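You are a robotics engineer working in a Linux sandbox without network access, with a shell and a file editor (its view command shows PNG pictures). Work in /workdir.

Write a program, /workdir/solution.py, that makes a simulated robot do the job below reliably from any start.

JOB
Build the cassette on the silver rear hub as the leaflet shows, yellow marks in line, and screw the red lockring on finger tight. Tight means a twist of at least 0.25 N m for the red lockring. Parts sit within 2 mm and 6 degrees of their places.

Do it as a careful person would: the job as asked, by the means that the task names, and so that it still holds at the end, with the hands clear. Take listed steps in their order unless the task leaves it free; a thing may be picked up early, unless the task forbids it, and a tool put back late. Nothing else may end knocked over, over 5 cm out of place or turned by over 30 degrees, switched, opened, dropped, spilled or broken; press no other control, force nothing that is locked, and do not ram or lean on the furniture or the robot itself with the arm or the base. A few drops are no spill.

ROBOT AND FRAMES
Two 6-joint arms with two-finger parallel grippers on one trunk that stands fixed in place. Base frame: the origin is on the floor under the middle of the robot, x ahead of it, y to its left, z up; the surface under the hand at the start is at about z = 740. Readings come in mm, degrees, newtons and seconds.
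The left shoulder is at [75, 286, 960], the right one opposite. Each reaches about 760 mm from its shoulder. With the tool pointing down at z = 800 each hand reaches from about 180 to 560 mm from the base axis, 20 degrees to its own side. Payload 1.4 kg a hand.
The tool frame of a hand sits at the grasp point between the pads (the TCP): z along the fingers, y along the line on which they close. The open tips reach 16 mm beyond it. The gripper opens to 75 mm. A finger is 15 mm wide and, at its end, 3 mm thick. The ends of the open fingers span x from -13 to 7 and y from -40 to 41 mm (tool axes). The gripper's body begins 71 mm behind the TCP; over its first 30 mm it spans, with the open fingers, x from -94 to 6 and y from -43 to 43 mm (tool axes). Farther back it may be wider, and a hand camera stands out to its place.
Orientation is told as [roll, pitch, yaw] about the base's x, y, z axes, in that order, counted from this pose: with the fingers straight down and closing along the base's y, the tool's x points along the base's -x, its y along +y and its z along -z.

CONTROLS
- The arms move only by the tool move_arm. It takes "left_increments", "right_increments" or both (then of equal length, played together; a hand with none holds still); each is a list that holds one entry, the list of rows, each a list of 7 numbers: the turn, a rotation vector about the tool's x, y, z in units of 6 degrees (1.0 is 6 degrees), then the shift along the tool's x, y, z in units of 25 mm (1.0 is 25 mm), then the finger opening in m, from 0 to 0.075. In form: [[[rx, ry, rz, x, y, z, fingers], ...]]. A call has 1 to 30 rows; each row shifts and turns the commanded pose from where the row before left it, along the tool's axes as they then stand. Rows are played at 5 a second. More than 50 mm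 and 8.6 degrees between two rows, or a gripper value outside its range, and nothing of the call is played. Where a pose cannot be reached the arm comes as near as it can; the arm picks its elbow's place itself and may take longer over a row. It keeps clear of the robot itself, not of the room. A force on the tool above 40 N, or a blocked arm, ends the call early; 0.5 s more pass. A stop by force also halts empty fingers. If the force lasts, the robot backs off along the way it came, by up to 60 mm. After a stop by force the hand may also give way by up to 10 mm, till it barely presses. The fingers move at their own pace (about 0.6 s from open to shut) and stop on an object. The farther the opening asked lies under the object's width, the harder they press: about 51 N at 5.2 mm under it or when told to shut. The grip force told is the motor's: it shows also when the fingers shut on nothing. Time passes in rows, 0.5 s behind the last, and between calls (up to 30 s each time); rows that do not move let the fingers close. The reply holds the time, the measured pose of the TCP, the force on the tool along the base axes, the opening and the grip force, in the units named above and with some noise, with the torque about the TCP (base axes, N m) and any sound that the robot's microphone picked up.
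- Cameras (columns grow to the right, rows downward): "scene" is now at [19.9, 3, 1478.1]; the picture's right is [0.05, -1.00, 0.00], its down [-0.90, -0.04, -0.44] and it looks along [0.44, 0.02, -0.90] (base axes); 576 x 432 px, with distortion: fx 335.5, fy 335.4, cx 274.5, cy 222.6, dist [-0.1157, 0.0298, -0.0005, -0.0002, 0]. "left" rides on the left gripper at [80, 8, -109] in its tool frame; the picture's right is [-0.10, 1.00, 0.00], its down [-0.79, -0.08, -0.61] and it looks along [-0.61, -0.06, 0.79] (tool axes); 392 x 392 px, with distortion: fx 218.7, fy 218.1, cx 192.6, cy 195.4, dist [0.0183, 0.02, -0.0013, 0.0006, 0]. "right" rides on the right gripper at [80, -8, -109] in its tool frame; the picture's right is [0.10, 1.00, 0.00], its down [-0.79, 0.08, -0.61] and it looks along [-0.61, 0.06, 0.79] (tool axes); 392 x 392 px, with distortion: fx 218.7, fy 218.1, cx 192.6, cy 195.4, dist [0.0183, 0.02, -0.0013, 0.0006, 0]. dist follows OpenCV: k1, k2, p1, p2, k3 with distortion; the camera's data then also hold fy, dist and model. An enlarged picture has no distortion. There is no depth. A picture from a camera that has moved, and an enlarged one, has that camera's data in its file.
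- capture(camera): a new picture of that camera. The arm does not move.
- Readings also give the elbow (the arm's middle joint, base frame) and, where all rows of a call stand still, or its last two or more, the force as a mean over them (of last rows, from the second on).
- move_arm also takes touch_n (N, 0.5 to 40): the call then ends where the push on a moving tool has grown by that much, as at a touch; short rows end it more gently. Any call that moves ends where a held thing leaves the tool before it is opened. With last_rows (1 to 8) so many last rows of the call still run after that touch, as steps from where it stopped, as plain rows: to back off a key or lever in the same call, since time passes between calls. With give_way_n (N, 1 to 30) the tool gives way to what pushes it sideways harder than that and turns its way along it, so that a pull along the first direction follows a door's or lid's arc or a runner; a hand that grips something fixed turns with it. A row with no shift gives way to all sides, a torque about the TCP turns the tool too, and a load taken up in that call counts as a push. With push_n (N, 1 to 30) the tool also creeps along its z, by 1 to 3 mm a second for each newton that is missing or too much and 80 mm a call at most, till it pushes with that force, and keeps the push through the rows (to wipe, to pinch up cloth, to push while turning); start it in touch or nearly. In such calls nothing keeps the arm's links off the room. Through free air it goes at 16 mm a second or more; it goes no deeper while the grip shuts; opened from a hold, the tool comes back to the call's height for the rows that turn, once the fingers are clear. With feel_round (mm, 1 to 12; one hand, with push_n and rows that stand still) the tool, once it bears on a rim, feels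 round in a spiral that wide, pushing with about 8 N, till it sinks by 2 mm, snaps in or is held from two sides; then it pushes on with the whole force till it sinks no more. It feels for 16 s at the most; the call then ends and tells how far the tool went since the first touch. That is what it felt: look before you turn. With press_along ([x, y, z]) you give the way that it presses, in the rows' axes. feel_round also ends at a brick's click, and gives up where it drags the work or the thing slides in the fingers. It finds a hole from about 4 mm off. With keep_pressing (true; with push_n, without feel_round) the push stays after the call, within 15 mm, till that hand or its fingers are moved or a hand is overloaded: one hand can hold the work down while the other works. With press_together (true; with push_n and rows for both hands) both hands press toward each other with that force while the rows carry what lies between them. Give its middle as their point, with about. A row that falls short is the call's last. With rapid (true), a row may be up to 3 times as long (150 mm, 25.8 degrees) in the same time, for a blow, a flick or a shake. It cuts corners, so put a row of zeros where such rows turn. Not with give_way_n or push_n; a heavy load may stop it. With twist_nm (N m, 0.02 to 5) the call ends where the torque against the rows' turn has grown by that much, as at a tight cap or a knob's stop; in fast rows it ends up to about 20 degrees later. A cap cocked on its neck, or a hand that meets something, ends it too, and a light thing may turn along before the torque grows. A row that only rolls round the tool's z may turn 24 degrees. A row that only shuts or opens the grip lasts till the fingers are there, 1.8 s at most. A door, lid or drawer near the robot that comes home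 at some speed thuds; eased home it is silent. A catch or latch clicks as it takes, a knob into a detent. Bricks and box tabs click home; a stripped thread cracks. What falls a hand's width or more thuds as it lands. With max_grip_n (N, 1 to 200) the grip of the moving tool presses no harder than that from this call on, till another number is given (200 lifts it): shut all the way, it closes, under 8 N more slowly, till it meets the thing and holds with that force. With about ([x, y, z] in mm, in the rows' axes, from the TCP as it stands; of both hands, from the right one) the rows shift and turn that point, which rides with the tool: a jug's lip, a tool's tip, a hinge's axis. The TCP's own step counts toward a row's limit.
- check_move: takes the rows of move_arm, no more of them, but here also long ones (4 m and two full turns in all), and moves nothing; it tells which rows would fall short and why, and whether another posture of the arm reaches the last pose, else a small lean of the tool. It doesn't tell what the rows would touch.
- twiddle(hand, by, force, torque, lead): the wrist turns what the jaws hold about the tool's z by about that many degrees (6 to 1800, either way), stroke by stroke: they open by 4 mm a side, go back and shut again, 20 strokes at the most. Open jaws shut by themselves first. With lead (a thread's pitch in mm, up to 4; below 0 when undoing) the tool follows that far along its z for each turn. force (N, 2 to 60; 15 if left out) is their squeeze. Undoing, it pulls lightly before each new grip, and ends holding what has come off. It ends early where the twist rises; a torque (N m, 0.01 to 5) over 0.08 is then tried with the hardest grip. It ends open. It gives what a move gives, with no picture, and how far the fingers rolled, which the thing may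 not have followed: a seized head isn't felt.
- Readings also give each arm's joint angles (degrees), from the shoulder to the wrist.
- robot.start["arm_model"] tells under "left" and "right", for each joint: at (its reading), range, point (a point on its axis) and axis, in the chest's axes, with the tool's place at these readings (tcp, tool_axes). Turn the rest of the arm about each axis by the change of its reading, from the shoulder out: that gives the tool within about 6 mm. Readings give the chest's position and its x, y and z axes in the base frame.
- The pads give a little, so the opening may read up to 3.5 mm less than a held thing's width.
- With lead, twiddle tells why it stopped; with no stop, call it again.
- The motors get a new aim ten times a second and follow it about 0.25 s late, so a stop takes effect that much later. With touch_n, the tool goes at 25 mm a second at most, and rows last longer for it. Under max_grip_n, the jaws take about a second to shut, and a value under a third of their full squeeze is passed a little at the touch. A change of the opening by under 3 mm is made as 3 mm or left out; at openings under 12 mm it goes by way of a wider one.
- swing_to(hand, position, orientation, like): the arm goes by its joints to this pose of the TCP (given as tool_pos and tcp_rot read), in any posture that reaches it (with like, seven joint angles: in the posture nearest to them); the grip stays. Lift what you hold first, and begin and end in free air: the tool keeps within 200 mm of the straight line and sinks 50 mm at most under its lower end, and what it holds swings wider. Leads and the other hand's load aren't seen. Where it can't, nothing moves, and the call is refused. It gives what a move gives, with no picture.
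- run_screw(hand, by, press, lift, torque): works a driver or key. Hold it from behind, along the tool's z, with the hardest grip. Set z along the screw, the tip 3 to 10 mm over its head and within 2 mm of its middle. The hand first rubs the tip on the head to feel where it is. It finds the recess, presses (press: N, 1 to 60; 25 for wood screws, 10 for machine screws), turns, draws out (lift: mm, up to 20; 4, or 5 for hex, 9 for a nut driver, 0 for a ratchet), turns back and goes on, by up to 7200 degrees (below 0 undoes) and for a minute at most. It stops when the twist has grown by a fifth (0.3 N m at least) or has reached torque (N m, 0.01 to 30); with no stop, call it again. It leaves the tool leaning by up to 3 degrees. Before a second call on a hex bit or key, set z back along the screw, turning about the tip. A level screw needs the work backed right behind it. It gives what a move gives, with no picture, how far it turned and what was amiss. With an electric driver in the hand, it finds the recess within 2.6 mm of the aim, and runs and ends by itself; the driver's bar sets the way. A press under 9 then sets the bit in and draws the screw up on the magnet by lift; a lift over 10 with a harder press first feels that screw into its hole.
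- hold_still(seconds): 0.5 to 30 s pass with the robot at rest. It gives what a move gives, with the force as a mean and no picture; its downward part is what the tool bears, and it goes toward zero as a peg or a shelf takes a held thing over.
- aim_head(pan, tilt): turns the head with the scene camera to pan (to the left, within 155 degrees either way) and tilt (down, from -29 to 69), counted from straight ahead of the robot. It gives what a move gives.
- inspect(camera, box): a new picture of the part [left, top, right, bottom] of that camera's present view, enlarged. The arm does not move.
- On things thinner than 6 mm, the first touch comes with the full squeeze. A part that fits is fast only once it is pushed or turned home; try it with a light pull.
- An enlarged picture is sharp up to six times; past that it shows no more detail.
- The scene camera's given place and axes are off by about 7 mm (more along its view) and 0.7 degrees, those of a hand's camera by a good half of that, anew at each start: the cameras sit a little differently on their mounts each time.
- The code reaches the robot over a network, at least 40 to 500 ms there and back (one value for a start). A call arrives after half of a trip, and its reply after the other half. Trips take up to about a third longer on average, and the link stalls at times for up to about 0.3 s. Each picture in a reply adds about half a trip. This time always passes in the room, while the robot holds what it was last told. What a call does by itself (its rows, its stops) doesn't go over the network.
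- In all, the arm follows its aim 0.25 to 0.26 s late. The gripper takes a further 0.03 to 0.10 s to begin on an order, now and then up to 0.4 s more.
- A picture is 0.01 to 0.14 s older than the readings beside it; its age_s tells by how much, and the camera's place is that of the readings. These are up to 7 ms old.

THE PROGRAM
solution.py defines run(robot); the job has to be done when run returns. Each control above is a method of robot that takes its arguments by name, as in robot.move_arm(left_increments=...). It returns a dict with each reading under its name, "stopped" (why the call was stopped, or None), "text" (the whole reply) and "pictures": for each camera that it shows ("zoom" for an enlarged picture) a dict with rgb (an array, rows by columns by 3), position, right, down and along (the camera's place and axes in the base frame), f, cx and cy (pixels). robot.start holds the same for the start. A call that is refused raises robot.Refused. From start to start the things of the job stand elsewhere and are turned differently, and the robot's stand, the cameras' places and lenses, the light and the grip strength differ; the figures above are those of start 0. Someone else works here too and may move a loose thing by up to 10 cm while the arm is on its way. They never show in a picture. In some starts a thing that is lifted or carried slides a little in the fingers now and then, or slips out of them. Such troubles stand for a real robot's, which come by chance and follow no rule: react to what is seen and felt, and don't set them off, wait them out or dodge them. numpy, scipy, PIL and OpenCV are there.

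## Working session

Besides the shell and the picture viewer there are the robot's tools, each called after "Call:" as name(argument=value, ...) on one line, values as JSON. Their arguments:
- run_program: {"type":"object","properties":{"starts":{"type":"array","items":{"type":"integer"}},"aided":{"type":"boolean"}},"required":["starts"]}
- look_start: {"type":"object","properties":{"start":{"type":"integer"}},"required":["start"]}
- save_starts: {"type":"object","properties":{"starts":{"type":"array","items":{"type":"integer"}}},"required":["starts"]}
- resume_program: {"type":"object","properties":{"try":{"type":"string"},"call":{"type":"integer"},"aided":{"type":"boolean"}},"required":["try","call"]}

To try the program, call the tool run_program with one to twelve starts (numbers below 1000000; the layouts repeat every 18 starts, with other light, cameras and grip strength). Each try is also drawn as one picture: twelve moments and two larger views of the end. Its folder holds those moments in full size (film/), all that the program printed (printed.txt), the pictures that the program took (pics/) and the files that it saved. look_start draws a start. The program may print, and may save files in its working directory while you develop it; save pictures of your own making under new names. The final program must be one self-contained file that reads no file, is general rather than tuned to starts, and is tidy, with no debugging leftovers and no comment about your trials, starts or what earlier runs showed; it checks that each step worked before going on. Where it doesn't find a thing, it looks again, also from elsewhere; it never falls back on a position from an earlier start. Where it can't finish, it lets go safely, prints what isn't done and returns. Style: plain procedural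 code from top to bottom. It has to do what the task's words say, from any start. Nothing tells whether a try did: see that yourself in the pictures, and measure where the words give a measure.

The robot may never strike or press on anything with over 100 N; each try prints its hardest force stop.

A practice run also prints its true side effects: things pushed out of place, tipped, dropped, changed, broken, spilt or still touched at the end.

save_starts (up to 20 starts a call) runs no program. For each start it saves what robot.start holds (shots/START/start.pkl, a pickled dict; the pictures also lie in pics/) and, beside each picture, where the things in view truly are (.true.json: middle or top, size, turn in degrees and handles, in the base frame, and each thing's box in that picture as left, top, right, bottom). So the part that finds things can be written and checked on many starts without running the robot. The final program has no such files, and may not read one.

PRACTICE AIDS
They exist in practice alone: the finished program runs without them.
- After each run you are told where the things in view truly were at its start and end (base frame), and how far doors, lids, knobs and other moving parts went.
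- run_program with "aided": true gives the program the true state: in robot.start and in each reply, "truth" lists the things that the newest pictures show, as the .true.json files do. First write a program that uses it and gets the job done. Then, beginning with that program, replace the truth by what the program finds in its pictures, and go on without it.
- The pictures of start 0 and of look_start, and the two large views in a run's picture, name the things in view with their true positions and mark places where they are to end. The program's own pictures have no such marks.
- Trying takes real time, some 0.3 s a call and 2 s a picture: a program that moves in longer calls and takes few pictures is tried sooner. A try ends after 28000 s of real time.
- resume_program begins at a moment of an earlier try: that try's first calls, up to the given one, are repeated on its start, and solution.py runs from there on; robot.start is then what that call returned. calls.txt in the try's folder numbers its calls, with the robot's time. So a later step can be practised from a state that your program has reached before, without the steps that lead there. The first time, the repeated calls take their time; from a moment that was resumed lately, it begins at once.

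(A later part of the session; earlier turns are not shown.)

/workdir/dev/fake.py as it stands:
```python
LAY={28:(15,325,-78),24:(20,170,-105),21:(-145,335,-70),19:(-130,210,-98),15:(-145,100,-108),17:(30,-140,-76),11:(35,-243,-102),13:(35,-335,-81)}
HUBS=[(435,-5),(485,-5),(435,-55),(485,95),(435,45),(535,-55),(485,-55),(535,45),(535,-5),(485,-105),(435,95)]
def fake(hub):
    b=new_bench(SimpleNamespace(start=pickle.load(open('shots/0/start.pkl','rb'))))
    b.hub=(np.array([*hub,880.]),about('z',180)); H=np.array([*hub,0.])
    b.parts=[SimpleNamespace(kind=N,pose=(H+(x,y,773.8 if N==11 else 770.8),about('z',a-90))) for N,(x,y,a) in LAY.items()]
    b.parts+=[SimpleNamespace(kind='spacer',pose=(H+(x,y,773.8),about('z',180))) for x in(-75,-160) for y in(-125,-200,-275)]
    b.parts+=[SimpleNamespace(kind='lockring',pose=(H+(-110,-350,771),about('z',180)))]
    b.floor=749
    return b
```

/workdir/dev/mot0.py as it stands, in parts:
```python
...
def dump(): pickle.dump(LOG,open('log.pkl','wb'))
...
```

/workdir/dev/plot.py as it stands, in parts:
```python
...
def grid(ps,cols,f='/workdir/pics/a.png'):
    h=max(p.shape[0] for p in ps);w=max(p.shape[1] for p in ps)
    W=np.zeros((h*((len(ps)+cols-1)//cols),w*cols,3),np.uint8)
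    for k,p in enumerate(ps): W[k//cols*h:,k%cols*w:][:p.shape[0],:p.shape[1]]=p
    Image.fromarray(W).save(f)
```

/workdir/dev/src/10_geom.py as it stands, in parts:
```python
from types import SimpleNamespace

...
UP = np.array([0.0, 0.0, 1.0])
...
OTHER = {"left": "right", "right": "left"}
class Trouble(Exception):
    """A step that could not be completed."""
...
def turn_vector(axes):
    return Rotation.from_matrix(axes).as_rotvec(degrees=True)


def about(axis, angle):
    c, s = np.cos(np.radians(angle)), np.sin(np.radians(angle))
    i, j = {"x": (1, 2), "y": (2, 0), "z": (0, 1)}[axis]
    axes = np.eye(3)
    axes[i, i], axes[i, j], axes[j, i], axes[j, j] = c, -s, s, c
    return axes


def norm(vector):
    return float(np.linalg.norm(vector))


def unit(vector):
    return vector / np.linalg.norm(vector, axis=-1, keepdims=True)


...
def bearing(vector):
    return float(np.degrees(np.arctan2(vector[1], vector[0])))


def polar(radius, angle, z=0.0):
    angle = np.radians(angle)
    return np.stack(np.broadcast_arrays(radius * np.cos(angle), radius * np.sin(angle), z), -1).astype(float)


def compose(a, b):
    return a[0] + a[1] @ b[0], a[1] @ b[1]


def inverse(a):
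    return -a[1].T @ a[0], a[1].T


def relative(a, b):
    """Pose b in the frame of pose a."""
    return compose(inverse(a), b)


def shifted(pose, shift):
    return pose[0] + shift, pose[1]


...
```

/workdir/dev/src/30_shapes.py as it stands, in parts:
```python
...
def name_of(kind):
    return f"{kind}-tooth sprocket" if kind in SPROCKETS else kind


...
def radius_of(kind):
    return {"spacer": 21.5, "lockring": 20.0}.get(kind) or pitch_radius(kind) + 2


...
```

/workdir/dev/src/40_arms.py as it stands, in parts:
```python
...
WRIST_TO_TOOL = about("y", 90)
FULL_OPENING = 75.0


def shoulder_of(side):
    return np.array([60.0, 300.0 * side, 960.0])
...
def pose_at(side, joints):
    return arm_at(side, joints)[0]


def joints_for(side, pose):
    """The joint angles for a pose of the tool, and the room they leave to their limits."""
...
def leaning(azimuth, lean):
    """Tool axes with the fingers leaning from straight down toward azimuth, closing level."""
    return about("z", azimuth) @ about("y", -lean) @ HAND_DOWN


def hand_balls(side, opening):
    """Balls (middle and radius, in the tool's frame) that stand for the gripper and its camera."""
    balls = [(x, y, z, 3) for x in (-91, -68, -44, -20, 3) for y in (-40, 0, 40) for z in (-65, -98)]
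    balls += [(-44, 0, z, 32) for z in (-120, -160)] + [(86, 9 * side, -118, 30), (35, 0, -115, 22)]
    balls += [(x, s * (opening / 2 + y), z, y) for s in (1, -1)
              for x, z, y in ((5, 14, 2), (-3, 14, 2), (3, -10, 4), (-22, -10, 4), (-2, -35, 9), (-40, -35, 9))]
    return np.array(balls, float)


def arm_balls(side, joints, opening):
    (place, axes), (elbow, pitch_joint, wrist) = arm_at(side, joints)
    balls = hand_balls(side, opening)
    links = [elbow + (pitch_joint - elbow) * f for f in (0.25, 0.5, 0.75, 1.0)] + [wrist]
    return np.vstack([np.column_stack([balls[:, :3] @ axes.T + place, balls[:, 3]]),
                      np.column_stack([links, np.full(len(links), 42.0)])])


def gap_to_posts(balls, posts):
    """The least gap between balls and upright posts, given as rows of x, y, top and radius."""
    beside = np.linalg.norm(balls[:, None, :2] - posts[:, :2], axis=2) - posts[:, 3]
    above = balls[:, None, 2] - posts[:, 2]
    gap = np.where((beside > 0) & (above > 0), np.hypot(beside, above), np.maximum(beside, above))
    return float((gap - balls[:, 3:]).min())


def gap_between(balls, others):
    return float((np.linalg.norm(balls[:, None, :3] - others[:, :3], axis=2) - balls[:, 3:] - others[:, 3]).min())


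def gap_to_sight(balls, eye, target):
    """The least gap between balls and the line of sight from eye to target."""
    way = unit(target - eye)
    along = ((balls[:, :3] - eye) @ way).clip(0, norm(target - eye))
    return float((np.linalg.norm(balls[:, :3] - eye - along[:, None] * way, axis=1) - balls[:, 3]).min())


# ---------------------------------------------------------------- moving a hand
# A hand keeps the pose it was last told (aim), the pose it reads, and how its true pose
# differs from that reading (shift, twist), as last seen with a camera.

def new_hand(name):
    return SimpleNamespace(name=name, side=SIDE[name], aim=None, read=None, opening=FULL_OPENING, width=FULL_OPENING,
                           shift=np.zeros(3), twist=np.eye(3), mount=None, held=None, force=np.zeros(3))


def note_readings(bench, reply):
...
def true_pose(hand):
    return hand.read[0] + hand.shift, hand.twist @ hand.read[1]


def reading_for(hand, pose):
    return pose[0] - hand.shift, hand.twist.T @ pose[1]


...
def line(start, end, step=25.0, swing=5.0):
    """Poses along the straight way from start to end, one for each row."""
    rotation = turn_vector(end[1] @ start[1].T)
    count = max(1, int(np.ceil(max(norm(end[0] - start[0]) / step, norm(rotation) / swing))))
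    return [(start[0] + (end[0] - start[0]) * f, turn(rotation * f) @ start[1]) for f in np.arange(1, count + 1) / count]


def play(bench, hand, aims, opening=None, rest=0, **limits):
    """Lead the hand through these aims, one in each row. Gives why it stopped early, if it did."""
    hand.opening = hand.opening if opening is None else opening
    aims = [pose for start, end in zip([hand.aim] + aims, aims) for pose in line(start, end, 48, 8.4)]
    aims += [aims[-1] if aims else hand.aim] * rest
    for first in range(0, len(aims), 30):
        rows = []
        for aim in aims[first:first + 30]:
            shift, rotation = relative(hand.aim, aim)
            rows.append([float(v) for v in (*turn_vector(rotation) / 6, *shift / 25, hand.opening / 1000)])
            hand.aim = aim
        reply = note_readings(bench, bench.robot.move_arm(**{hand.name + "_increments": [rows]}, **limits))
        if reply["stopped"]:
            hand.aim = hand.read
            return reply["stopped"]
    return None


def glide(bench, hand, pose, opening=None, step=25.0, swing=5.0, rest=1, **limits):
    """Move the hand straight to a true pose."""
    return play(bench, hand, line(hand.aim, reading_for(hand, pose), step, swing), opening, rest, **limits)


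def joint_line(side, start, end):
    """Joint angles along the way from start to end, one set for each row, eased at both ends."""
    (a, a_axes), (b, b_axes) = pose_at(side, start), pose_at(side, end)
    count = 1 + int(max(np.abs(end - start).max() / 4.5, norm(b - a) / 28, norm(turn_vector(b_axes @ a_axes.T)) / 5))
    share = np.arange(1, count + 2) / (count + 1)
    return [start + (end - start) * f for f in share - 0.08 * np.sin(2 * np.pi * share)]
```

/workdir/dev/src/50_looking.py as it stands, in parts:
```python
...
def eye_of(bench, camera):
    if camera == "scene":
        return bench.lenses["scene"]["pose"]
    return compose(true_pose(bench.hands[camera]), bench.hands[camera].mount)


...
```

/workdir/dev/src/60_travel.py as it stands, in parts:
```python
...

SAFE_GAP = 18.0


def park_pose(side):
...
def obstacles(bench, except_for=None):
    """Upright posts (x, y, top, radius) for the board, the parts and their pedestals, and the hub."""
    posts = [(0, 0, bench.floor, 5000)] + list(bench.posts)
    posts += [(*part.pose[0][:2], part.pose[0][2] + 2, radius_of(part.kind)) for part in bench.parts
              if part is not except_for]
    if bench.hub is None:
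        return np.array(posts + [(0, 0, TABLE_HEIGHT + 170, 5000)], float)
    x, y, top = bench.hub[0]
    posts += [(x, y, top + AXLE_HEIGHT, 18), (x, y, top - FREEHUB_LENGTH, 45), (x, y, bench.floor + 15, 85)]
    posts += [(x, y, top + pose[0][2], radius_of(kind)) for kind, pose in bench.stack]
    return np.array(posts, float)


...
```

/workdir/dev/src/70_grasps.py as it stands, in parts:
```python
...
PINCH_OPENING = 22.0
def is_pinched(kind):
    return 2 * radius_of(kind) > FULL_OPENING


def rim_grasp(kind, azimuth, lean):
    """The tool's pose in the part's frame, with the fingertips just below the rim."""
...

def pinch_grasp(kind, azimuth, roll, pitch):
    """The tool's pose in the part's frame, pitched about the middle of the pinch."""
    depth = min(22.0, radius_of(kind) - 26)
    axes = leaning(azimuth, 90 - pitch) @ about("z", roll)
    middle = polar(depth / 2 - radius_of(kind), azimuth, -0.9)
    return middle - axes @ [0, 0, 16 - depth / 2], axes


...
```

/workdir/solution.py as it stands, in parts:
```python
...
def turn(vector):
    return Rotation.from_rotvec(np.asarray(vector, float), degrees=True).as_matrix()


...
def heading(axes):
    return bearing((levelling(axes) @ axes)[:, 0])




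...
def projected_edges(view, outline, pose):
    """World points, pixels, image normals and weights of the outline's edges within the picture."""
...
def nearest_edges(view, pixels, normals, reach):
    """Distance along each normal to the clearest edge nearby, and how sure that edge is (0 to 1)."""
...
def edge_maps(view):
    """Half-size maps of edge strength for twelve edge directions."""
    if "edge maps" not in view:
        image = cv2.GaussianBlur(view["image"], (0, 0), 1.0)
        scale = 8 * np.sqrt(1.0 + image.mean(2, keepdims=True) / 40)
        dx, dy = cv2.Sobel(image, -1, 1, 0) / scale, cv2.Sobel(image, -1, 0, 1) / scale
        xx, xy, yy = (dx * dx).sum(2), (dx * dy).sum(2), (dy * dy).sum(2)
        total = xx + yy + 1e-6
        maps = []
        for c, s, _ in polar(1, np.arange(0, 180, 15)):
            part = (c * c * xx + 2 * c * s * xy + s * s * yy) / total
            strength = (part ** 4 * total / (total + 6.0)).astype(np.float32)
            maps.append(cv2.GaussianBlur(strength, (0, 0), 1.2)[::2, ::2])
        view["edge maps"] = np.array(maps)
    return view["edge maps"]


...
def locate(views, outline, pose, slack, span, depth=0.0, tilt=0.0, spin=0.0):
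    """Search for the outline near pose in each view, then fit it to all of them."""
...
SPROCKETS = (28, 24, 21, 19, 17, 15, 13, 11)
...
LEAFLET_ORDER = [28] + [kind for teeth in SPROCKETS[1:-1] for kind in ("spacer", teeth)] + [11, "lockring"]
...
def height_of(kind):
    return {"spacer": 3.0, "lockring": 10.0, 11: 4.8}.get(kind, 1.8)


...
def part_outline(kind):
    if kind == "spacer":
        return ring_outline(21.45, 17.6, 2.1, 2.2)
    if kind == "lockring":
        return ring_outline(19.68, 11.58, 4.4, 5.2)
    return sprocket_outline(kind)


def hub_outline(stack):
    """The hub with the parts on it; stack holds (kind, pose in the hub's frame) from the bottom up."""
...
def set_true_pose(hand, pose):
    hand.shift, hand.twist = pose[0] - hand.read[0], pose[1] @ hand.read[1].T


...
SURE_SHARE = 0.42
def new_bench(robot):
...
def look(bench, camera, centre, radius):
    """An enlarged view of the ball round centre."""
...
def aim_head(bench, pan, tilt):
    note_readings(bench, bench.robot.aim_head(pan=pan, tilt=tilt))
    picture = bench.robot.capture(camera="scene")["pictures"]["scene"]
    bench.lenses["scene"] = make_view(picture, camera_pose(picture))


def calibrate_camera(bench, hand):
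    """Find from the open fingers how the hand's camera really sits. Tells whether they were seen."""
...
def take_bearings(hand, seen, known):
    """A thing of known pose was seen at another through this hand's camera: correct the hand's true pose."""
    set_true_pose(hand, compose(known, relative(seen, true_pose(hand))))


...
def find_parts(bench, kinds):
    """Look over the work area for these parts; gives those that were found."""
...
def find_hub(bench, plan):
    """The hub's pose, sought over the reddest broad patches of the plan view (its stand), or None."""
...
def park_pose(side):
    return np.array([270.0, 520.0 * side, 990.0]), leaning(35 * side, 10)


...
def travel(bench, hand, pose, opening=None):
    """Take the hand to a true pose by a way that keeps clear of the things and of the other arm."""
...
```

View /workdir/pics/a.png

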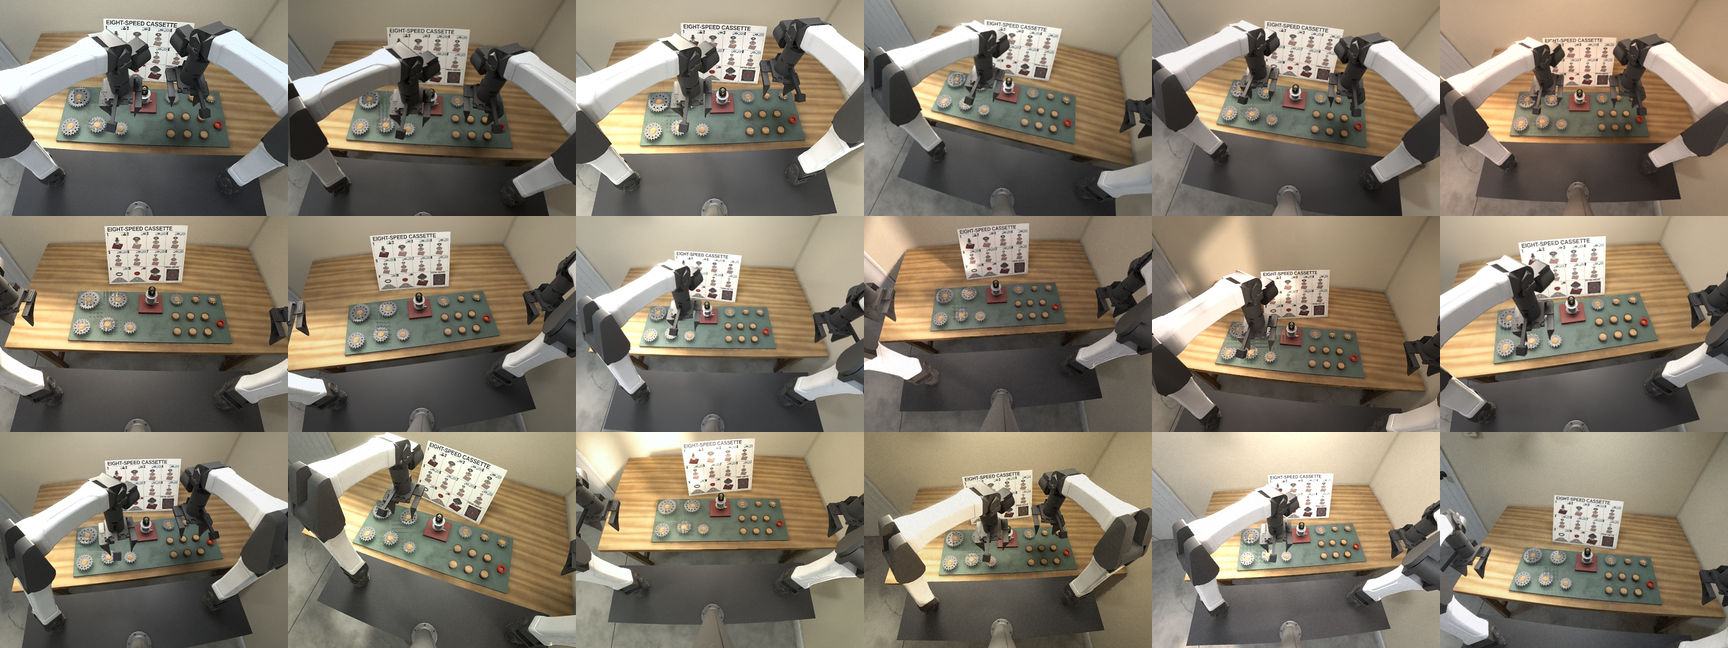

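```bash
cd /workdir; python3 - <<'E'
s=open('dev/src/60_travel.py').read()
s=s.replace('''    posts += [(x, y, top + pose[0][2], radius_of(kind)) for kind, pose in bench.stack]
''','''    posts += [(x, y, top + pose[0][2], radius_of(kind)) for kind, pose in bench.stack]
    posts += [(x + behind + 5000, y, bench.floor + height, 5000) for behind, height in LEAFLET_STEPS]
''').replace("SAFE_GAP = 18.0\n","SAFE_GAP = 18.0\nLEAFLET_STEPS = ((105, 50), (135, 120), (170, 260))\n").replace("and the hub.\"\"\"","the hub and the leaflet.\"\"\"")
open('dev/src/60_travel.py','w').write(s)

s=open('dev/src/40_arms.py').read()
s=s.replace('''    balls = [(x, y, z, 3) for x in (-91, -68, -44, -20, 3) for y in (-40, 0, 40) for z in (-65, -98)]
    balls += [(-44, 0, z, 32) for z in (-120, -160)] + [(86, 9 * side, -118, 30), (35, 0, -115, 22)]
    balls += [(x, s * (opening / 2 + y), z, y) for s in (1, -1)
              for x, z, y in ((5, 14, 2), (-3, 14, 2), (3, -10, 4), (-22, -10, 4), (-2, -35, 9), (-40, -35, 9))]
''','''    balls = [(x, s * (opening / 2 + y), z, y) for s in (1, -1)
             for x, z, y in ((5, 14, 2), (-3, 14, 2), (3, -10, 4), (-22, -10, 4), (-2, -35, 9), (-40, -35, 9))]
    balls += [(x, y, z, 3) for x in (-91, -68, -44, -20, 3) for y in (-40, 0, 40) for z in (-65, -98)]
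    balls += [(-44, 0, z, 32) for z in (-120, -160)] + [(86, 9 * side, -118, 30), (35, 0, -115, 22)]
''').replace("stand for the gripper and its camera.","stand for the fingers, the gripper and its camera.")
s=s.replace("FULL_OPENING = 75.0\n","FULL_OPENING = 75.0\nBODY = slice(12, None)\nJOINT_FRICTION = np.array([0.35, -0.7, 0.4, 0.5, 0.45, 0.4])\n")
a=s.index("def play("); b=s.index("def glide(")
s=s[:a]+'''def play(bench, hand, aims, opening=None, rest=0, **limits):
    """Lead the hand through these aims, one in each row, with one opening or one for each of them.
    Gives why it stopped early, if it did."""
    openings = np.broadcast_to(hand.opening if opening is None else opening, max(len(aims), 1))
    steps = [(aim, width) for start, end, width in zip([hand.aim] + aims, aims, openings)
             for aim in line(start, end, 48, 8.4)]
    steps += [(aims[-1] if aims else hand.aim, openings[-1])] * rest
    for first in range(0, len(steps), 30):
        rows = []
        for aim, hand.opening in steps[first:first + 30]:
            shift, rotation = relative(hand.aim, aim)
            rows.append([float(v) for v in (*turn_vector(rotation) / 6, *shift / 25, hand.opening / 1000)])
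            hand.aim = aim
        reply = note_readings(bench, bench.robot.move_arm(**{hand.name + "_increments": [rows]}, **limits))
        if reply["stopped"]:
            hand.aim = hand.read
            return reply["stopped"]
    return None


def aim_for(hand, pose):
    return shifted(reading_for(hand, pose), hand.lead)


def glide(bench, hand, pose, opening=None, step=25.0, swing=5.0, rest=1, **limits):
    """Move the hand straight to a true pose."""
    return play(bench, hand, line(hand.aim, aim_for(hand, pose), step, swing), opening, rest, **limits)


def trembling(hand, aims, strengths):
    """The same aims with a tremble of the joints on them, about as large as friction lets them trail."""
    return [pose_at(hand.side, joints_for(hand.side, aim)[0] + JOINT_FRICTION * strength * (-1) ** row)
            for row, (aim, strength) in enumerate(zip(aims, np.broadcast_to(strengths, len(aims))))]


def settle(bench, hand, pose, step=8.0):
    """Move to a true pose and shake the joints' friction out there. Gives what is left of the way."""
    way = line(hand.aim, aim_for(hand, pose), step, 3.0)
    aims = trembling(hand, way + way[-1:] * 11, np.r_[np.full(len(way) - 1, 1.8), np.linspace(1.8, 0.6, 12)])
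    stopped = play(bench, hand, aims + way[-1:])
    if stopped:
        raise Trouble(f"the {hand.name} hand was stopped: {stopped}")
    left = pose[0] - true_pose(hand)[0]
    hand.lead = np.clip(hand.lead + 0.7 * left, -8, 8)
    return left


'''+s[s.index("def joint_line("):]
s=s.replace("shift=np.zeros(3), twist=np.eye(3), mount=None","lead=np.zeros(3), shift=np.zeros(3), twist=np.eye(3), mount=None").replace("# A hand keeps the pose it was last told (aim), the pose it reads, and how its true pose\n# differs from that reading (shift, twist), as last seen with a camera.","# A hand keeps the pose it was last told (aim), the pose it reads, how far the aim has to lead\n# for the reading to arrive, and how its true pose differs from the reading (shift, twist).")
open('dev/src/40_arms.py','w').write(s)

s=open('dev/src/70_grasps.py').read()
a=s.index("def pinch_grasp(")
s=s[:a]+'''def pinch_depth(kind):
    return min(18.0, radius_of(kind) - 26)


def pinch_grasp(kind, azimuth, roll, skew, pitch):
    """The tool's pose in the part's frame, pitched about the middle of the pinch."""
    axes = leaning(azimuth, 90 - pitch) @ about("z", roll)
    middle = polar(pinch_depth(kind) / 2 - radius_of(kind), azimuth + skew, -0.9)
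    return middle - axes @ [0, 0, 16 - pinch_depth(kind) / 2], axes


def grasps_of(kind):
    """The tool's poses for holding the part, each with its poses for taking it and their costs."""
    if not is_pinched(kind):
        for azimuth, lean in product(range(0, 360, 10), range(0, 46, 5)):
            yield rim_grasp(kind, azimuth, lean), [(rim_grasp(kind, azimuth, lean), 0.25 * lean)]
        return
    for azimuth, roll, skew in product(range(0, 360, 8), (90, -90), (0, -25, 25, -45, 45)):
        yield pinch_grasp(kind, azimuth, roll, skew, 0), (
            (pinch_grasp(kind, azimuth, roll, skew, pitch), 0.4 * (pitch - 22) + 0.1 * abs(skew)) for pitch in (22, 28, 34, 40))


def backward_of(pose):
    """The level direction in which a leaning or pitched hand draws back."""
    along = pose[1][:, 2] - (pose[1][:, 0] if abs(pose[1][2, 1]) < 0.3 else 0)
    return -unit(along * [1, 1, 0])


def ready_pose(kind, pose):
    """Where the hand waits to look at the part before it goes to the pose for taking it."""
    return shifted(pose, 22 * UP + 32 * backward_of(pose) if is_pinched(kind) else 35 * UP)


def postures_for(side, poses):
    """The joint angles for all these poses and the least room that they leave, or None."""
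    postures, least = [], np.inf
    for pose in poses:
        joints, room = joints_for(side, pose)
        if room < 3:
            return None
        postures.append(joints)
        least = min(least, room)
    return postures, least


def plan_grasp(bench, part):
    """The hand and the grasp that leave the most room at the part and at the hub."""
    posts, eye = obstacles(bench, part), eye_of(bench, "scene")[0]
    opening = PINCH_OPENING if is_pinched(part.kind) else FULL_OPENING
    best = None
    for hand in bench.hands.values():
        across = max(0.0, hand.side * (bench.hub[0][1] - part.pose[0][1]))
        for hold, takes in grasps_of(part.kind):
            at_hub = compose(bench.hub, hold)
            placing = postures_for(hand.side, [at_hub, shifted(at_hub, 35 * UP)])
            for take, cost in takes if placing else []:
                at_part = compose(part.pose, take)
                taking = postures_for(hand.side, [at_part, ready_pose(part.kind, at_part), shifted(at_part, 60 * UP)])
                if not taking:
                    continue
                postures = placing[0] + taking[0]
                bodies = [arm_balls(hand.side, postures[i], opening)[BODY] for i in (0, 2, 3)]
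                gap = min(gap_to_posts(body, posts) for body in bodies)
                sight = gap_to_sight(bodies[0], eye, bench.hub[0])
                room = min(placing[1], taking[1])
                score = 6 * min(room, 16) ** 0.5 + 2 * min(gap, 6) + 0.3 * min(sight, 25) - cost - 0.03 * across
                if gap > 1 and (best is None or score > best.score):
                    best = SimpleNamespace(hand=hand, take=take, hold=hold, postures=postures, score=score,
                                           info=(room, gap, sight))
    if best is None:
        raise Trouble(f"neither hand can bring the {name_of(part.kind)} to the hub")
    return best


def watch_poses(hand, target):
    """Poses from which the hand's camera sees the target from the side, clear of its own fingers."""
    for azimuth, elevation, distance, roll in product(range(50, 131, 20), (30, 42), (230, 280), range(0, 360, 30)):
        back = polar(np.cos(np.radians(elevation)), azimuth * hand.side, np.sin(np.radians(elevation)))
        right = unit(np.cross(UP, back))
        axes = np.column_stack([right, np.cross(-back, right), -back]) @ about("z", roll) @ about("x", -18)
        yield compose((target + distance * back, axes), inverse(hand.mount)), 0.12 * abs(azimuth - 85) + 0.03 * distance


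def plan_watch(bench, hand, postures):
    """A pose from which this hand watches the hub while the other one goes through these postures."""
    posts, eye, hub = obstacles(bench), eye_of(bench, "scene")[0], bench.hub[0]
    workers = [arm_balls(-hand.side, joints, FULL_OPENING) for joints in postures]
    choices = []
    for pose, cost in watch_poses(hand, hub):
        joints, room = joints_for(hand.side, pose)
        if room > 8:
            balls = arm_balls(hand.side, joints, FULL_OPENING)
            gap = min(gap_to_posts(balls, posts), gap_between(balls, np.vstack(workers)) - 20)
            sight = min(gap_to_sight(workers[0][BODY], compose(pose, hand.mount)[0], hub),
                        gap_to_sight(balls, eye, hub) - 30)
            away = norm(pose[0] - true_pose(hand)[0]) + norm(turn_vector(pose[1] @ true_pose(hand)[1].T))
            score = 0.5 * min(room, 16) + 0.3 * min(gap, 50) + 0.4 * min(sight, 40) - cost + 3 * (away < 30)
            if gap > 25:
                choices.append((score, pose, away < 30, (room, gap, sight)))
    if not choices:
        raise Trouble(f"the {hand.name} hand finds no place to watch the hub from")
    return max(choices, key=lambda choice: choice[0])[1:]
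'''
open('dev/src/70_grasps.py','w').write(s)
s=open('dev/src/10_geom.py').read()
s=s.replace("from types import SimpleNamespace","from itertools import product\nfrom types import SimpleNamespace")
open('dev/src/10_geom.py','w').write(s)
E
cat > /tmp/a.py <<'E'
exec(open('dev/dv.py').read()); exec(open('dev/fake.py').read())
for hub in [HUBS[i] for i in (0,3,4,7,10)]:
    b=fake(hub); print(hub); t=time.time()
    for p in [b.parts[i] for i in (0,1,2,3,4,5,6,8,14)]:
        try:
            g=plan_grasp(b,p); z=(b.hub[1]@g.take[1])[:,2]
            print(f'  {p.kind} {g.hand.name[0]} az {bearing(z):.0f} lean {np.degrees(np.arccos(-z[2])):.0f}',np.round(g.info),end=' ')
            o=b.hands[OTHER[g.hand.name]]; w=plan_watch(b,o,g.postures); e=compose(w[0],o.mount)[0]-b.hub[0]; print('w',round(bearing(e)),np.round(w[2]),end=';')
        except Trouble as e: print('  ',p.kind,e,end=';')
        if is_pinched(p.kind): b.parts=[q if q is not p else SimpleNamespace(kind='spacer',pose=p.pose) for q in b.parts]
    print(round(time.time()-t,1))
E
python3 /tmp/a.py
```

```text
(435, -5)
  28 l az -84 lean 62 [ 10.  16. 115.] w -90 [ 36. 115.  70.];  24 l az 12 lean 62 [10.  6. 71.] w -110 [17. 40. 72.];  21 l az -92 lean 68 [  9.   8. 105.] w -90 [ 36. 105.  70.];  19 l az -92 lean 68 [  9.   8. 104.] w -90 [ 36. 104.  70.];  15 l az -30 lean 20 [22. 62. 15.] w -90 [ 9. 59. 52.];  17 r az 30 lean 20 [24. 33. 17.] w 90 [20. 46. 34.];  11 r az 30 lean 20 [24. 35. 17.] w 90 [20. 46. 35.];  spacer r az 30 lean 20 [25. 40. 17.] w 90 [20. 46. 34.];  lockring r az 30 lean 20 [24. 63. 17.] w 90 [20. 47. 36.];2.5
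(485, 95)
  28 l az 20 lean 62 [ 5.  8. 69.] w -90 [16. 30. 57.];  24 l az 28 lean 62 [ 7.  8. 66.]    24 the right hand finds no place to watch the hub from;  21 l az -76 lean 62 [  9.  16. 105.] w -70 [16. 57. 41.];  19 l az -76 lean 56 [11.  6. 96.] w -90 [ 25. 100.  51.];  15 l az -20 lean 15 [16. 63. 21.] w -110 [21. 35. 46.];  17 r az 80 lean 45 [17.  7. 17.] w 90 [18. 48. 59.];  11 r az 80 lean 45 [17. 25. 18.] w 90 [18. 48. 59.];  spacer l az -20 lean 15 [17. 57. 21.]    spacer the right hand finds no place to watch the hub from;  lockring r az 80 lean 45 [17. 27. 18.] w 90 [18. 49. 59.];2.2
(435, 45)
  28 l az 12 lean 62 [ 9.  8. 73.] w -70 [ 12.  40. 101.];  24 l az 20 lean 62 [ 5.  8. 70.] w -70 [ 12.  48. 101.];  21 l az -84 lean 68 [  5.   8. 105.] w -70 [22. 55. 45.];  19 l az -84 lean 68 [  8.   8. 101.] w -90 [ 22. 102.  59.];  15 l az -30 lean 10 [15. 48. 23.] w -70 [12. 45. 38.];  17 r az 30 lean 25 [20. 41. 13.] w 90 [22. 49. 38.];  11 r az 30 lean 25 [20. 45. 13.] w 90 [22. 49. 39.];  spacer l az -30 lean 10 [15. 58. 23.]    spacer the right hand finds no place to watch the hub from;  lockring r az 30 lean 25 [20. 62. 13.] w 90 [22. 49. 39.];2.3
(535, 45)
  28 l az 20 lean 62 [15.  8. 67.]    28 the right hand finds no place to watch the hub from;  24 l az 20 lean 62 [16.  8. 61.]    24 the right hand finds no place to watch the hub from;  21 l az -76 lean 68 [ 17.   8. 103.] w -90 [ 16. 102.  69.];  19 l az 28 lean 68 [ 9.  8. 61.]    19 the right hand finds no place to watch the hub from;  15 l az -20 lean 30 [18. 59. 14.] w -90 [10. 50. 41.];  17 r az 70 lean 45 [16.  6. 16.] w 90 [25. 51. 74.];  11 r az 70 lean 45 [16. 29. 17.] w 90 [25. 51. 75.];  spacer r az 70 lean 45 [16.  8. 16.] w 90 [25. 51. 74.];  lockring r az 70 lean 45 [16. 27. 18.] w 90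 [25. 52. 76.];2.4
(435, 95)
  28 l az 20 lean 50 [ 7. 10. 60.]    28 the right hand finds no place to watch the hub from;  24 l az 20 lean 62 [ 3.  8. 62.] w -70 [23. 26. 84.];  21 l az -76 lean 62 [ 4. 16. 97.] w -90 [ 29. 100.  45.];  19 r az 92 lean 50 [ 18.  11. 102.] w 110 [18. 35. 42.];  15 l az 0 lean 0 [14. 64. 23.] w -110 [25. 37. 40.];  17 r az 90 lean 40 [19. 13. 15.] w 90 [22. 54. 59.];  11 r az 100 lean 45 [16. 17. 24.] w 90 [22. 51. 59.];  spacer l az 0 lean 0 [13.  6. 29.]    spacer the right hand finds no place to watch the hub from;  lockring r az 90 lean 40 [18. 40. 16.] w 90 [22. 55. 59.];2.4
```

```bash
cd /workdir; python3 - <<'E'
s=open('dev/src/70_grasps.py').read()
s=s.replace("product(range(50, 131, 20), (30, 42), (230, 280), range(0, 360, 30))","product(range(50, 131, 20), (30, 42, 54), (230, 290, 360), range(0, 360, 30))")
open('dev/src/70_grasps.py','w').write(s)
E
python3 /tmp/a.py | grep -c "no place"
cat > dev/src/80_picking.py <<'E'
# ---------------------------------------------------------------- picking a part up


def sight_part(bench, hand, part, span):
    """Look at a lying part with the hand's camera and correct the hand's true pose by it."""
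    wide = span > 8
    view = look(bench, hand.name, part.pose[0], radius_of(part.kind) + span + 4)
    spin = 6 * wide if part.kind in SPROCKETS else 0
    slack = [span, span, span, 4, 4, 4] if wide else [span, span, span, 1.5, 1.5, 1.5]
    seen, share = locate([view], part_outline(part.kind), part.pose, slack, span, 0.5 * span * wide, 5 * wide, spin)
    note("sight", view, [(part_outline(part.kind), seen)], share, seen[0] - part.pose[0], turn_vector(seen[1] @ part.pose[1].T))
    if share < SURE_SHARE:
        raise Trouble(f"the {name_of(part.kind)} is not where it was")
    take_bearings(hand, seen, part.pose)


def close_in(bench, hand, part, target, tolerance):
    """Settle at a pose beside the part, and correct it till the hand's camera agrees."""
    for _ in range(5):
        settle(bench, hand, target)
        sight_part(bench, hand, part, 4)
        note("close_in", target[0] - true_pose(hand)[0], turn_vector(target[1] @ true_pose(hand)[1].T))
        if (np.abs(target[0] - true_pose(hand)[0]) < tolerance).all():
            return


def take_by_rim(bench, hand, part, target):
    snug = hand.opening - 2 * radius_of(part.kind) < 8
    beside = shifted(target, 18 * backward_of(target) * snug)
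    close_in(bench, hand, part, shifted(beside, 12 * UP), 3.0)
    if snug:
        close_in(bench, hand, part, beside, 1.0)
    close_in(bench, hand, part, target, [1.5, 1.5, 0.6])
    grip = relative(true_pose(hand), part.pose)
    play(bench, hand, [], 0.0, rest=5, max_grip_n=200)
    return grip[0] * [1, 0, 1], grip[1]


def take_by_faces(bench, hand, part, target, hold):
    back = backward_of(target)
    close_in(bench, hand, part, shifted(target, (pinch_depth(part.kind) + 6) * back + 3 * UP), 2.0)
    close_in(bench, hand, part, shifted(target, 1.0 * UP), 1.5)
    pitch = np.degrees(np.arcsin(-target[1][2, 2]))
    hinge, middle = part.pose[0] - 20 * back - 2 * UP, target[0] + target[1][:, 2] * (16 - pinch_depth(part.kind) / 2)
    shares = np.linspace(0, 1, 9)[1:]
    lifts = [turn(np.cross(back, UP) * pitch * share) @ (middle - hinge) + hinge - middle for share in shares]
    play(bench, hand, [aim_for(hand, shifted(target, lift + 2 * UP)) for lift in lifts], PINCH_OPENING - 12 * shares)
    play(bench, hand, [], 0.0, rest=4, max_grip_n=200)
    return inverse(hold)


def pick(bench, part, grasp):
    """Take the part off its pedestal and lift it."""
    hand, target = grasp.hand, compose(part.pose, grasp.take)
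    opening = PINCH_OPENING if is_pinched(part.kind) else min(FULL_OPENING, 2 * radius_of(part.kind) + 16)
    travel(bench, hand, shifted(ready_pose(part.kind, target), 15 * UP), opening)
    sight_part(bench, hand, part, 22)
    glide(bench, hand, ready_pose(part.kind, target), step=10)
    sight_part(bench, hand, part, 10)
    if is_pinched(part.kind):
        grip = take_by_faces(bench, hand, part, target, grasp.hold)
    else:
        grip = take_by_rim(bench, hand, part, target)
    hand.held = SimpleNamespace(kind=part.kind, grip=grip)
    bench.parts = [other for other in bench.parts if other is not part]
    bench.posts.append((*part.pose[0][:2], bench.floor + 25, 21.5))
    play(bench, hand, [shifted(hand.aim, lift * UP) for lift in (3, 7, 12, 20, 30, 40)], rest=1)
    note("picked", hand.width, hand.force)
E
cat > dev/src/85_placing.py <<'E'
# ---------------------------------------------------------------- putting a part on the hub


def hub_middle(bench):
    return bench.hub[0] - 10 * UP


def sight_hub(bench, watcher):
    """Fit the hub anew in the scene camera, and find from it where the watching hand truly is."""
    outline = hub_outline(bench.stack)
    radius = max([45] + [radius_of(kind) + 12 for kind, _ in bench.stack[-3:]])
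    view = look(bench, "scene", hub_middle(bench), radius)
    pose, share = locate([view], outline, bench.hub, [3, 3, 0.05, 0.05, 0.05, 3], 6)
    note("hub scene", view, [(outline, pose)], share, pose[0] - bench.hub[0], turn_vector(pose[1] @ bench.hub[1].T))
    if share < SURE_SHARE:
        raise Trouble("the hub is not where it was")
    bench.hub = pose
    for span in (45, 5):
        wide = span > 8
        view = look(bench, watcher.name, hub_middle(bench), radius + span * wide)
        seen, share = locate([view], outline, bench.hub, [span] * 3 + [5] * 3, span, 15 * wide, 5 * wide, 6 * wide)
        note("hub hand", view, [(outline, seen)], share, seen[0] - bench.hub[0], turn_vector(seen[1] @ bench.hub[1].T))
        if share < SURE_SHARE:
            raise Trouble("the hub can't be made out from the side")
        take_bearings(watcher, seen, bench.hub)


def sight_held(bench, hand, span):
    """The held part's pose from the scene camera and the watching hand; corrects the hand's true pose."""
    kind, wide = hand.held.kind, span > 5
    guess = compose(true_pose(hand), hand.held.grip)
    views = [look(bench, camera, guess[0], radius_of(kind) + span + 8) for camera in ("scene", OTHER[hand.name])]
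    spin = 8 * wide if kind in SPROCKETS else 0
    seen, share = locate(views, part_outline(kind), guess, [span] * 3 + [6 if wide else 3] * 3, span, span * wide, 7 * wide, spin)
    for view in views:
        note("held", view, [(part_outline(kind), seen)], share, seen[0] - guess[0], turn_vector(seen[1] @ guess[1].T))
    set_true_pose(hand, compose(seen, inverse(hand.held.grip)))
    place, axes = relative(bench.hub, seen)
    note("on hub", place + height_of(kind) * -UP, turn_vector(axes))
    return seen, share


def over_hub(bench, hand, height, yaw=0.0):
    """The tool's pose that holds the part in line with the hub, its underside this high over the freehub."""
    part = (height + height_of(hand.held.kind)) * UP, about("z", yaw)
    return compose(compose(bench.hub, part), inverse(hand.held.grip))
E
cat > dev/harness.py <<'E'
import pickle,time,base64,zlib,os
np.set_printoptions(precision=2,suppress=True,linewidth=200)
DEV=SimpleNamespace(n=0,calls=0,clock=0,save=True,log=open('log.txt','w'))
def fmt(v):
    return f'{v:.2f}' if isinstance(v,(float,np.floating)) else str(v)
def note(tag,*a):
    if a and isinstance(a[0],dict):
        view,items=a[:2]; a=a[2:]; DEV.n+=1; tag=f'{tag} #{DEV.n}'
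        if DEV.save:
            os.makedirs('fit',exist_ok=True)
            im=((view['image']/255.)**.7*255).astype(np.uint8); im=cv2.resize(im,None,fx=1.5,fy=1.5,interpolation=cv2.INTER_CUBIC)
            for outline,pose in items:
                P,u,n,w=projected_edges(view,outline,pose)
                if len(P):
                    o,s=nearest_edges(view,u,n,1.5)
                    for p,b,c in zip(u,o,s): cv2.circle(im,tuple(int(round((v+.5)*12-4)) for v in p),7,(0,255,0) if abs(b)<.8 and c>.3 else (255,0,0),-1,cv2.LINE_AA,3)
            cv2.putText(im,tag,(5,18),0,.6,(255,255,0),2); cv2.imwrite(f'fit_{DEV.n:03d}.jpg',im[...,::-1])
            pickle.dump(({k:v for k,v in view.items() if k not in('image','edge maps','hidden')},view['image'].astype(np.uint8),[p for _,p in items]),open(f'fit_{DEV.n:03d}.pkl','wb'))
    print(f'[{DEV.calls} {DEV.clock:.0f}s]',tag,*map(fmt,a),file=DEV.log,flush=True)
class Counting:
    def __init__(s,r): s.r=r; s.start=r.start; s.Refused=r.Refused
    def __getattr__(s,k):
        def f(**kw):
            r=getattr(s.r,k)(**kw); DEV.calls+=1; DEV.clock=r.get('clock',DEV.clock); DEV.last=r
            if r.get('stopped'): note('STOPPED',r['stopped'])
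            return r
        return f
def checkpoint(bench,name,**extra):
    robot,bench.robot=bench.robot,None; L=bench.lenses
    bench.lenses={k:{**v,'image':np.zeros(v['image'].shape,np.uint8)} for k,v in L.items()}
    open(f'cp_{name}.txt','w').write(base64.b64encode(zlib.compress(pickle.dumps((bench,extra,DEV.calls)))).decode())
    bench.robot,bench.lenses=robot,L; note('CHECKPOINT',name,DEV.calls)
def restore(robot):
    bench,extra,DEV.calls=pickle.loads(zlib.decompress(base64.b64decode(STATE))); bench.robot=Counting(robot); return bench,SimpleNamespace(**extra)
def snap(bench,cam,centre,radius,tag='snap'):
    note(tag,look(bench,cam,centre,radius),[])
E
cat > dev/mk.sh <<'E'
#!/bin/bash
# mk.sh experiment.py [checkpoint file]
cd /workdir; for f in dev/src/*.py; do cat $f; echo; echo; done > solution.py; cat dev/harness.py $1 >> solution.py
if [ -n "$2" ]; then echo "STATE='$(cat $2)'" >> solution.py; fi; python3 -m py_compile solution.py
E
cat > dev/e4.py <<'E'
def setup(robot):
    bench=new_bench(Counting(robot))
    for hand in bench.hands.values():
        travel(bench,hand,park_pose(hand.side),75.)
    aim_head(bench,0,62)
    for hand in bench.hands.values():
        note('cal',calibrate_camera(bench,hand), relative(hand.given_mount,hand.mount)[0])
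    bench.parts,plan=find_parts(bench,LEAFLET_ORDER)
    bench.hub=find_hub(bench,plan)
    bench.floor=np.median([p.pose[0][2] for p in bench.parts if p.kind in SPROCKETS])-22
    note('found',len(bench.parts),bench.hub[0],bench.floor)
    for p in bench.parts:
        if p.kind not in SPROCKETS: p.pose=(p.pose[0],about('z',heading(bench.hub[1])))
    checkpoint(bench,'survey')
    return bench
def fetch(bench,kind):
    part=min((p for p in bench.parts if p.kind==kind),key=lambda p:norm(p.pose[0]-bench.hub[0]))
    grasp=plan_grasp(bench,part); hand=grasp.hand; watcher=bench.hands[OTHER[hand.name]]
    z=(part.pose[1]@grasp.take[1])[:,2]; note('PART',kind,hand.name,bearing(z),np.degrees(np.arccos(-z[2])),np.array(grasp.info))
    pose,there,info=plan_watch(bench,watcher,grasp.postures)
    if not there: travel(bench,watcher,pose,75.)
    sight_hub(bench,watcher)
    pick(bench,part,grasp)
    checkpoint(bench,f'picked{kind}',hand=hand)
    travel(bench,hand,over_hub(bench,hand,30))
    sight_held(bench,hand,15)
    settle(bench,hand,over_hub(bench,hand,14)); sight_held(bench,hand,4)
    for k in range(2):
        settle(bench,hand,over_hub(bench,hand,3)); sight_held(bench,hand,3)
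    checkpoint(bench,f'hover{kind}',hand=hand)
    return hand
def run(robot):
    bench=setup(robot)
    fetch(bench,28)
E
dev/mk.sh dev/e4.py
```

```text
2
```

Call:
run_program(starts=[1])

```text
start 1: the program ran to its end; ended at 72 s after 61 calls; force stops 0; side effects: cog is still touched; picture: runs/013_start1/film.png
truly, at the start (base frame, mm): twenty-eight-tooth sprocket middle [500.0, 320.0, 770.0], turned -78.0 degrees; black spacer ring middle [325.0, -130.0, 772.0], turned -90.0 degrees; twenty-four-tooth sprocket middle [505.0, 165.0, 770.0], turned -105.0 degrees; black spacer ring middle [325.0, -205.0, 772.0], turned -90.0 degrees; twenty-one-tooth sprocket middle [340.0, 330.0, 770.0], turned -70.0 degrees; black spacer ring middle [325.0, -280.0, 772.0], turned -90.0 degrees; nineteen-tooth sprocket middle [355.0, 205.0, 770.0], turned -98.0 degrees; black spacer ring middle [410.0, -130.0, 772.0], turned -90.0 degrees; seventeen-tooth sprocket middle [515.0, -145.0, 770.0], turned -76.0 degrees; black spacer ring middle [410.0, -205.0, 772.0], turned -90.0 degrees; fifteen-tooth sprocket middle [340.0, 95.0, 770.0], turned -108.0 degrees; black spacer ring middle [410.0, -280.0, 772.0], turned -90.0 degrees; thirteen-tooth sprocket middle [520.0, -340.0, 770.0], turned -81.0 degrees; eleven-tooth sprocket middle [520.0, -248.0, 771.0], turned -102.0 degrees; red lockring middle [375.0, -355.0, 766.0], turned -90.0 degrees; cassette job board middle [425.0, -5.0, 756.0], turned -90.0 degrees
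truly, at the end (base frame, mm): twenty-eight-tooth sprocket middle [484.0, -5.0, 883.0], turned -90.0 degrees; black spacer ring middle [325.0, -130.0, 772.0], turned -90.0 degrees; twenty-four-tooth sprocket middle [505.0, 165.0, 770.0], turned -105.0 degrees; black spacer ring middle [325.0, -205.0, 772.0], turned -90.0 degrees; twenty-one-tooth sprocket middle [340.0, 330.0, 770.0], turned -70.0 degrees; black spacer ring middle [325.0, -280.0, 772.0], turned -90.0 degrees; nineteen-tooth sprocket middle [355.0, 205.0, 770.0], turned -98.0 degrees; black spacer ring middle [410.0, -130.0, 772.0], turned -90.0 degrees; seventeen-tooth sprocket middle [515.0, -145.0, 770.0], turned -76.0 degrees; black spacer ring middle [410.0, -205.0, 772.0], turned -90.0 degrees; fifteen-tooth sprocket middle [340.0, 95.0, 770.0], turned -108.0 degrees; black spacer ring middle [410.0, -280.0, 772.0], turned -90.0 degrees; thirteen-tooth sprocket middle [520.0, -340.0, 770.0], turned -81.0 degrees; eleven-tooth sprocket middle [520.0, -248.0, 771.0], turned -102.0 degrees; red lockring middle [375.0, -355.0, 766.0], turned -90.0 degrees; silver rear hub middle [485.0, -5.0, 819.0], turned -90.0 degrees
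```

```bash
cd /workdir; R=$(ls -d runs/* | tail -1); cat $R/log.txt; ls $R | tr '\n' ' '
```

```text
[6 10s] cal True [-0.7  -0.77 -3.15]
[8 10s] cal True [ 2.51 -4.64  4.04]
[33 10s] found 15 [481.35   2.34 873.92] 740.94
[33 10s] CHECKPOINT survey 33
[33 10s] PART 28 left -63.94 68.00 [ 12.93   8.17 115.29]
[35 26s] hub scene #1 0.87 [-0.01  0.01  0.  ] [0.   0.   0.24]
[36 26s] hub hand #2 0.72 [-0.57  1.67 -2.49] [-1.88 -2.9   1.35]
[37 26s] hub hand #3 0.82 [ 0.13  0.36 -0.4 ] [-0.28  0.04  0.13]
[39 32s] sight #4 0.87 [ 3.35 -8.82 10.13] [-0.75  1.51  0.  ]
[41 34s] sight #5 0.89 [-0.05 -0.32 -0.14] [-0.02  0.02 -0.01]
[43 38s] sight #6 0.82 [0.26 0.93 0.09] [0.05 0.01 0.12]
[43 38s] close_in [0.49 0.48 0.05] [ 0.06 -0.12  0.21]
[45 42s] sight #7 0.79 [-0.32 -0.16 -1.06] [ 0.06 -0.03 -0.15]
[45 42s] close_in [1.09 0.44 0.63] [ 0.25 -0.45  0.01]
[48 48s] picked 1.20 [ 0.9  0.8 -2.1]
[48 48s] CHECKPOINT picked28 48
[52 59s] held #8 0.86 [-2.72 -2.39  4.52] [ 0.18  1.09 -0.3 ]
[52 59s] held #9 0.86 [-2.72 -2.39  4.52] [ 0.18  1.09 -0.3 ]
[52 59s] on hub [ 2.49  0.95 31.14] [-0.61 -1.91  0.01]
[55 65s] held #10 0.84 [-1.18 -0.85 -0.12] [-0.02  0.07 -0.11]
[55 65s] held #11 0.84 [-1.18 -0.85 -0.12] [-0.02  0.07 -0.11]
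[55 65s] on hub [ 1.22 -0.03  7.98] [-0.47 -0.81 -0.2 ]
[58 68s] held #12 0.82 [-0.26  0.09 -0.14] [ 0.01 -0.02  0.  ]
[58 68s] held #13 0.82 [-0.26  0.09 -0.14] [ 0.01 -0.02  0.  ]
[58 68s] on hub [-0.29 -0.36  1.98] [-0.26 -0.84  0.1 ]
[61 72s] held #14 0.88 [ 0.08 -0.49 -0.4 ] [ 0.05  0.1  -0.02]
[61 72s] held #15 0.88 [ 0.08 -0.49 -0.4 ] [ 0.05  0.1  -0.02]
[61 72s] on hub [ 0.82 -0.09  1.71] [-0.29 -1.04 -0.02]
[61 72s] CHECKPOINT hover28 61
calls.txt cp_hover28.txt cp_picked28.txt cp_survey.txt film film.png fit fit_001.jpg fit_001.pkl fit_002.jpg fit_002.pkl fit_003.jpg fit_003.pkl fit_004.jpg fit_004.pkl fit_005.jpg fit_005.pkl fit_006.jpg fit_006.pkl fit_007.jpg fit_007.pkl fit_008.jpg fit_008.pkl fit_009.jpg fit_009.pkl fit_010.jpg fit_010.pkl fit_011.jpg fit_011.pkl fit_012.jpg fit_012.pkl fit_013.jpg fit_013.pkl fit_014.jpg fit_014.pkl fit_015.jpg fit_015.pkl log.txt pics printed.txt solution.py 
```

```bash
cd /workdir; cat > dev/show.py <<'E'
import sys,glob,cv2,numpy as np
sys.path.insert(0,'/workdir/dev')
from plot import grid
R=sys.argv[1]
R=sorted(glob.glob('/workdir/runs/*'))[-1] if R=='-' else sorted(glob.glob(f'/workdir/runs/{R}*'))[0]
cols=int(sys.argv[2]); ims=[]
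for n in sys.argv[3:]:
    im=cv2.imread(f'{R}/fit_{int(n):03d}.jpg')[...,::-1].copy()
    if im.shape[1]>700: lab=im[:24,:250].copy(); im=im[32:620,138:726].copy(); im[:24,:250]=lab
    s=min(588,1700//cols); ims.append(cv2.resize(im,(s,s),interpolation=cv2.INTER_AREA))
grid(ims,cols)
E
python3 dev/show.py - 4 1 2 3 4 7 8 14 15
```

```text
(no output)
```

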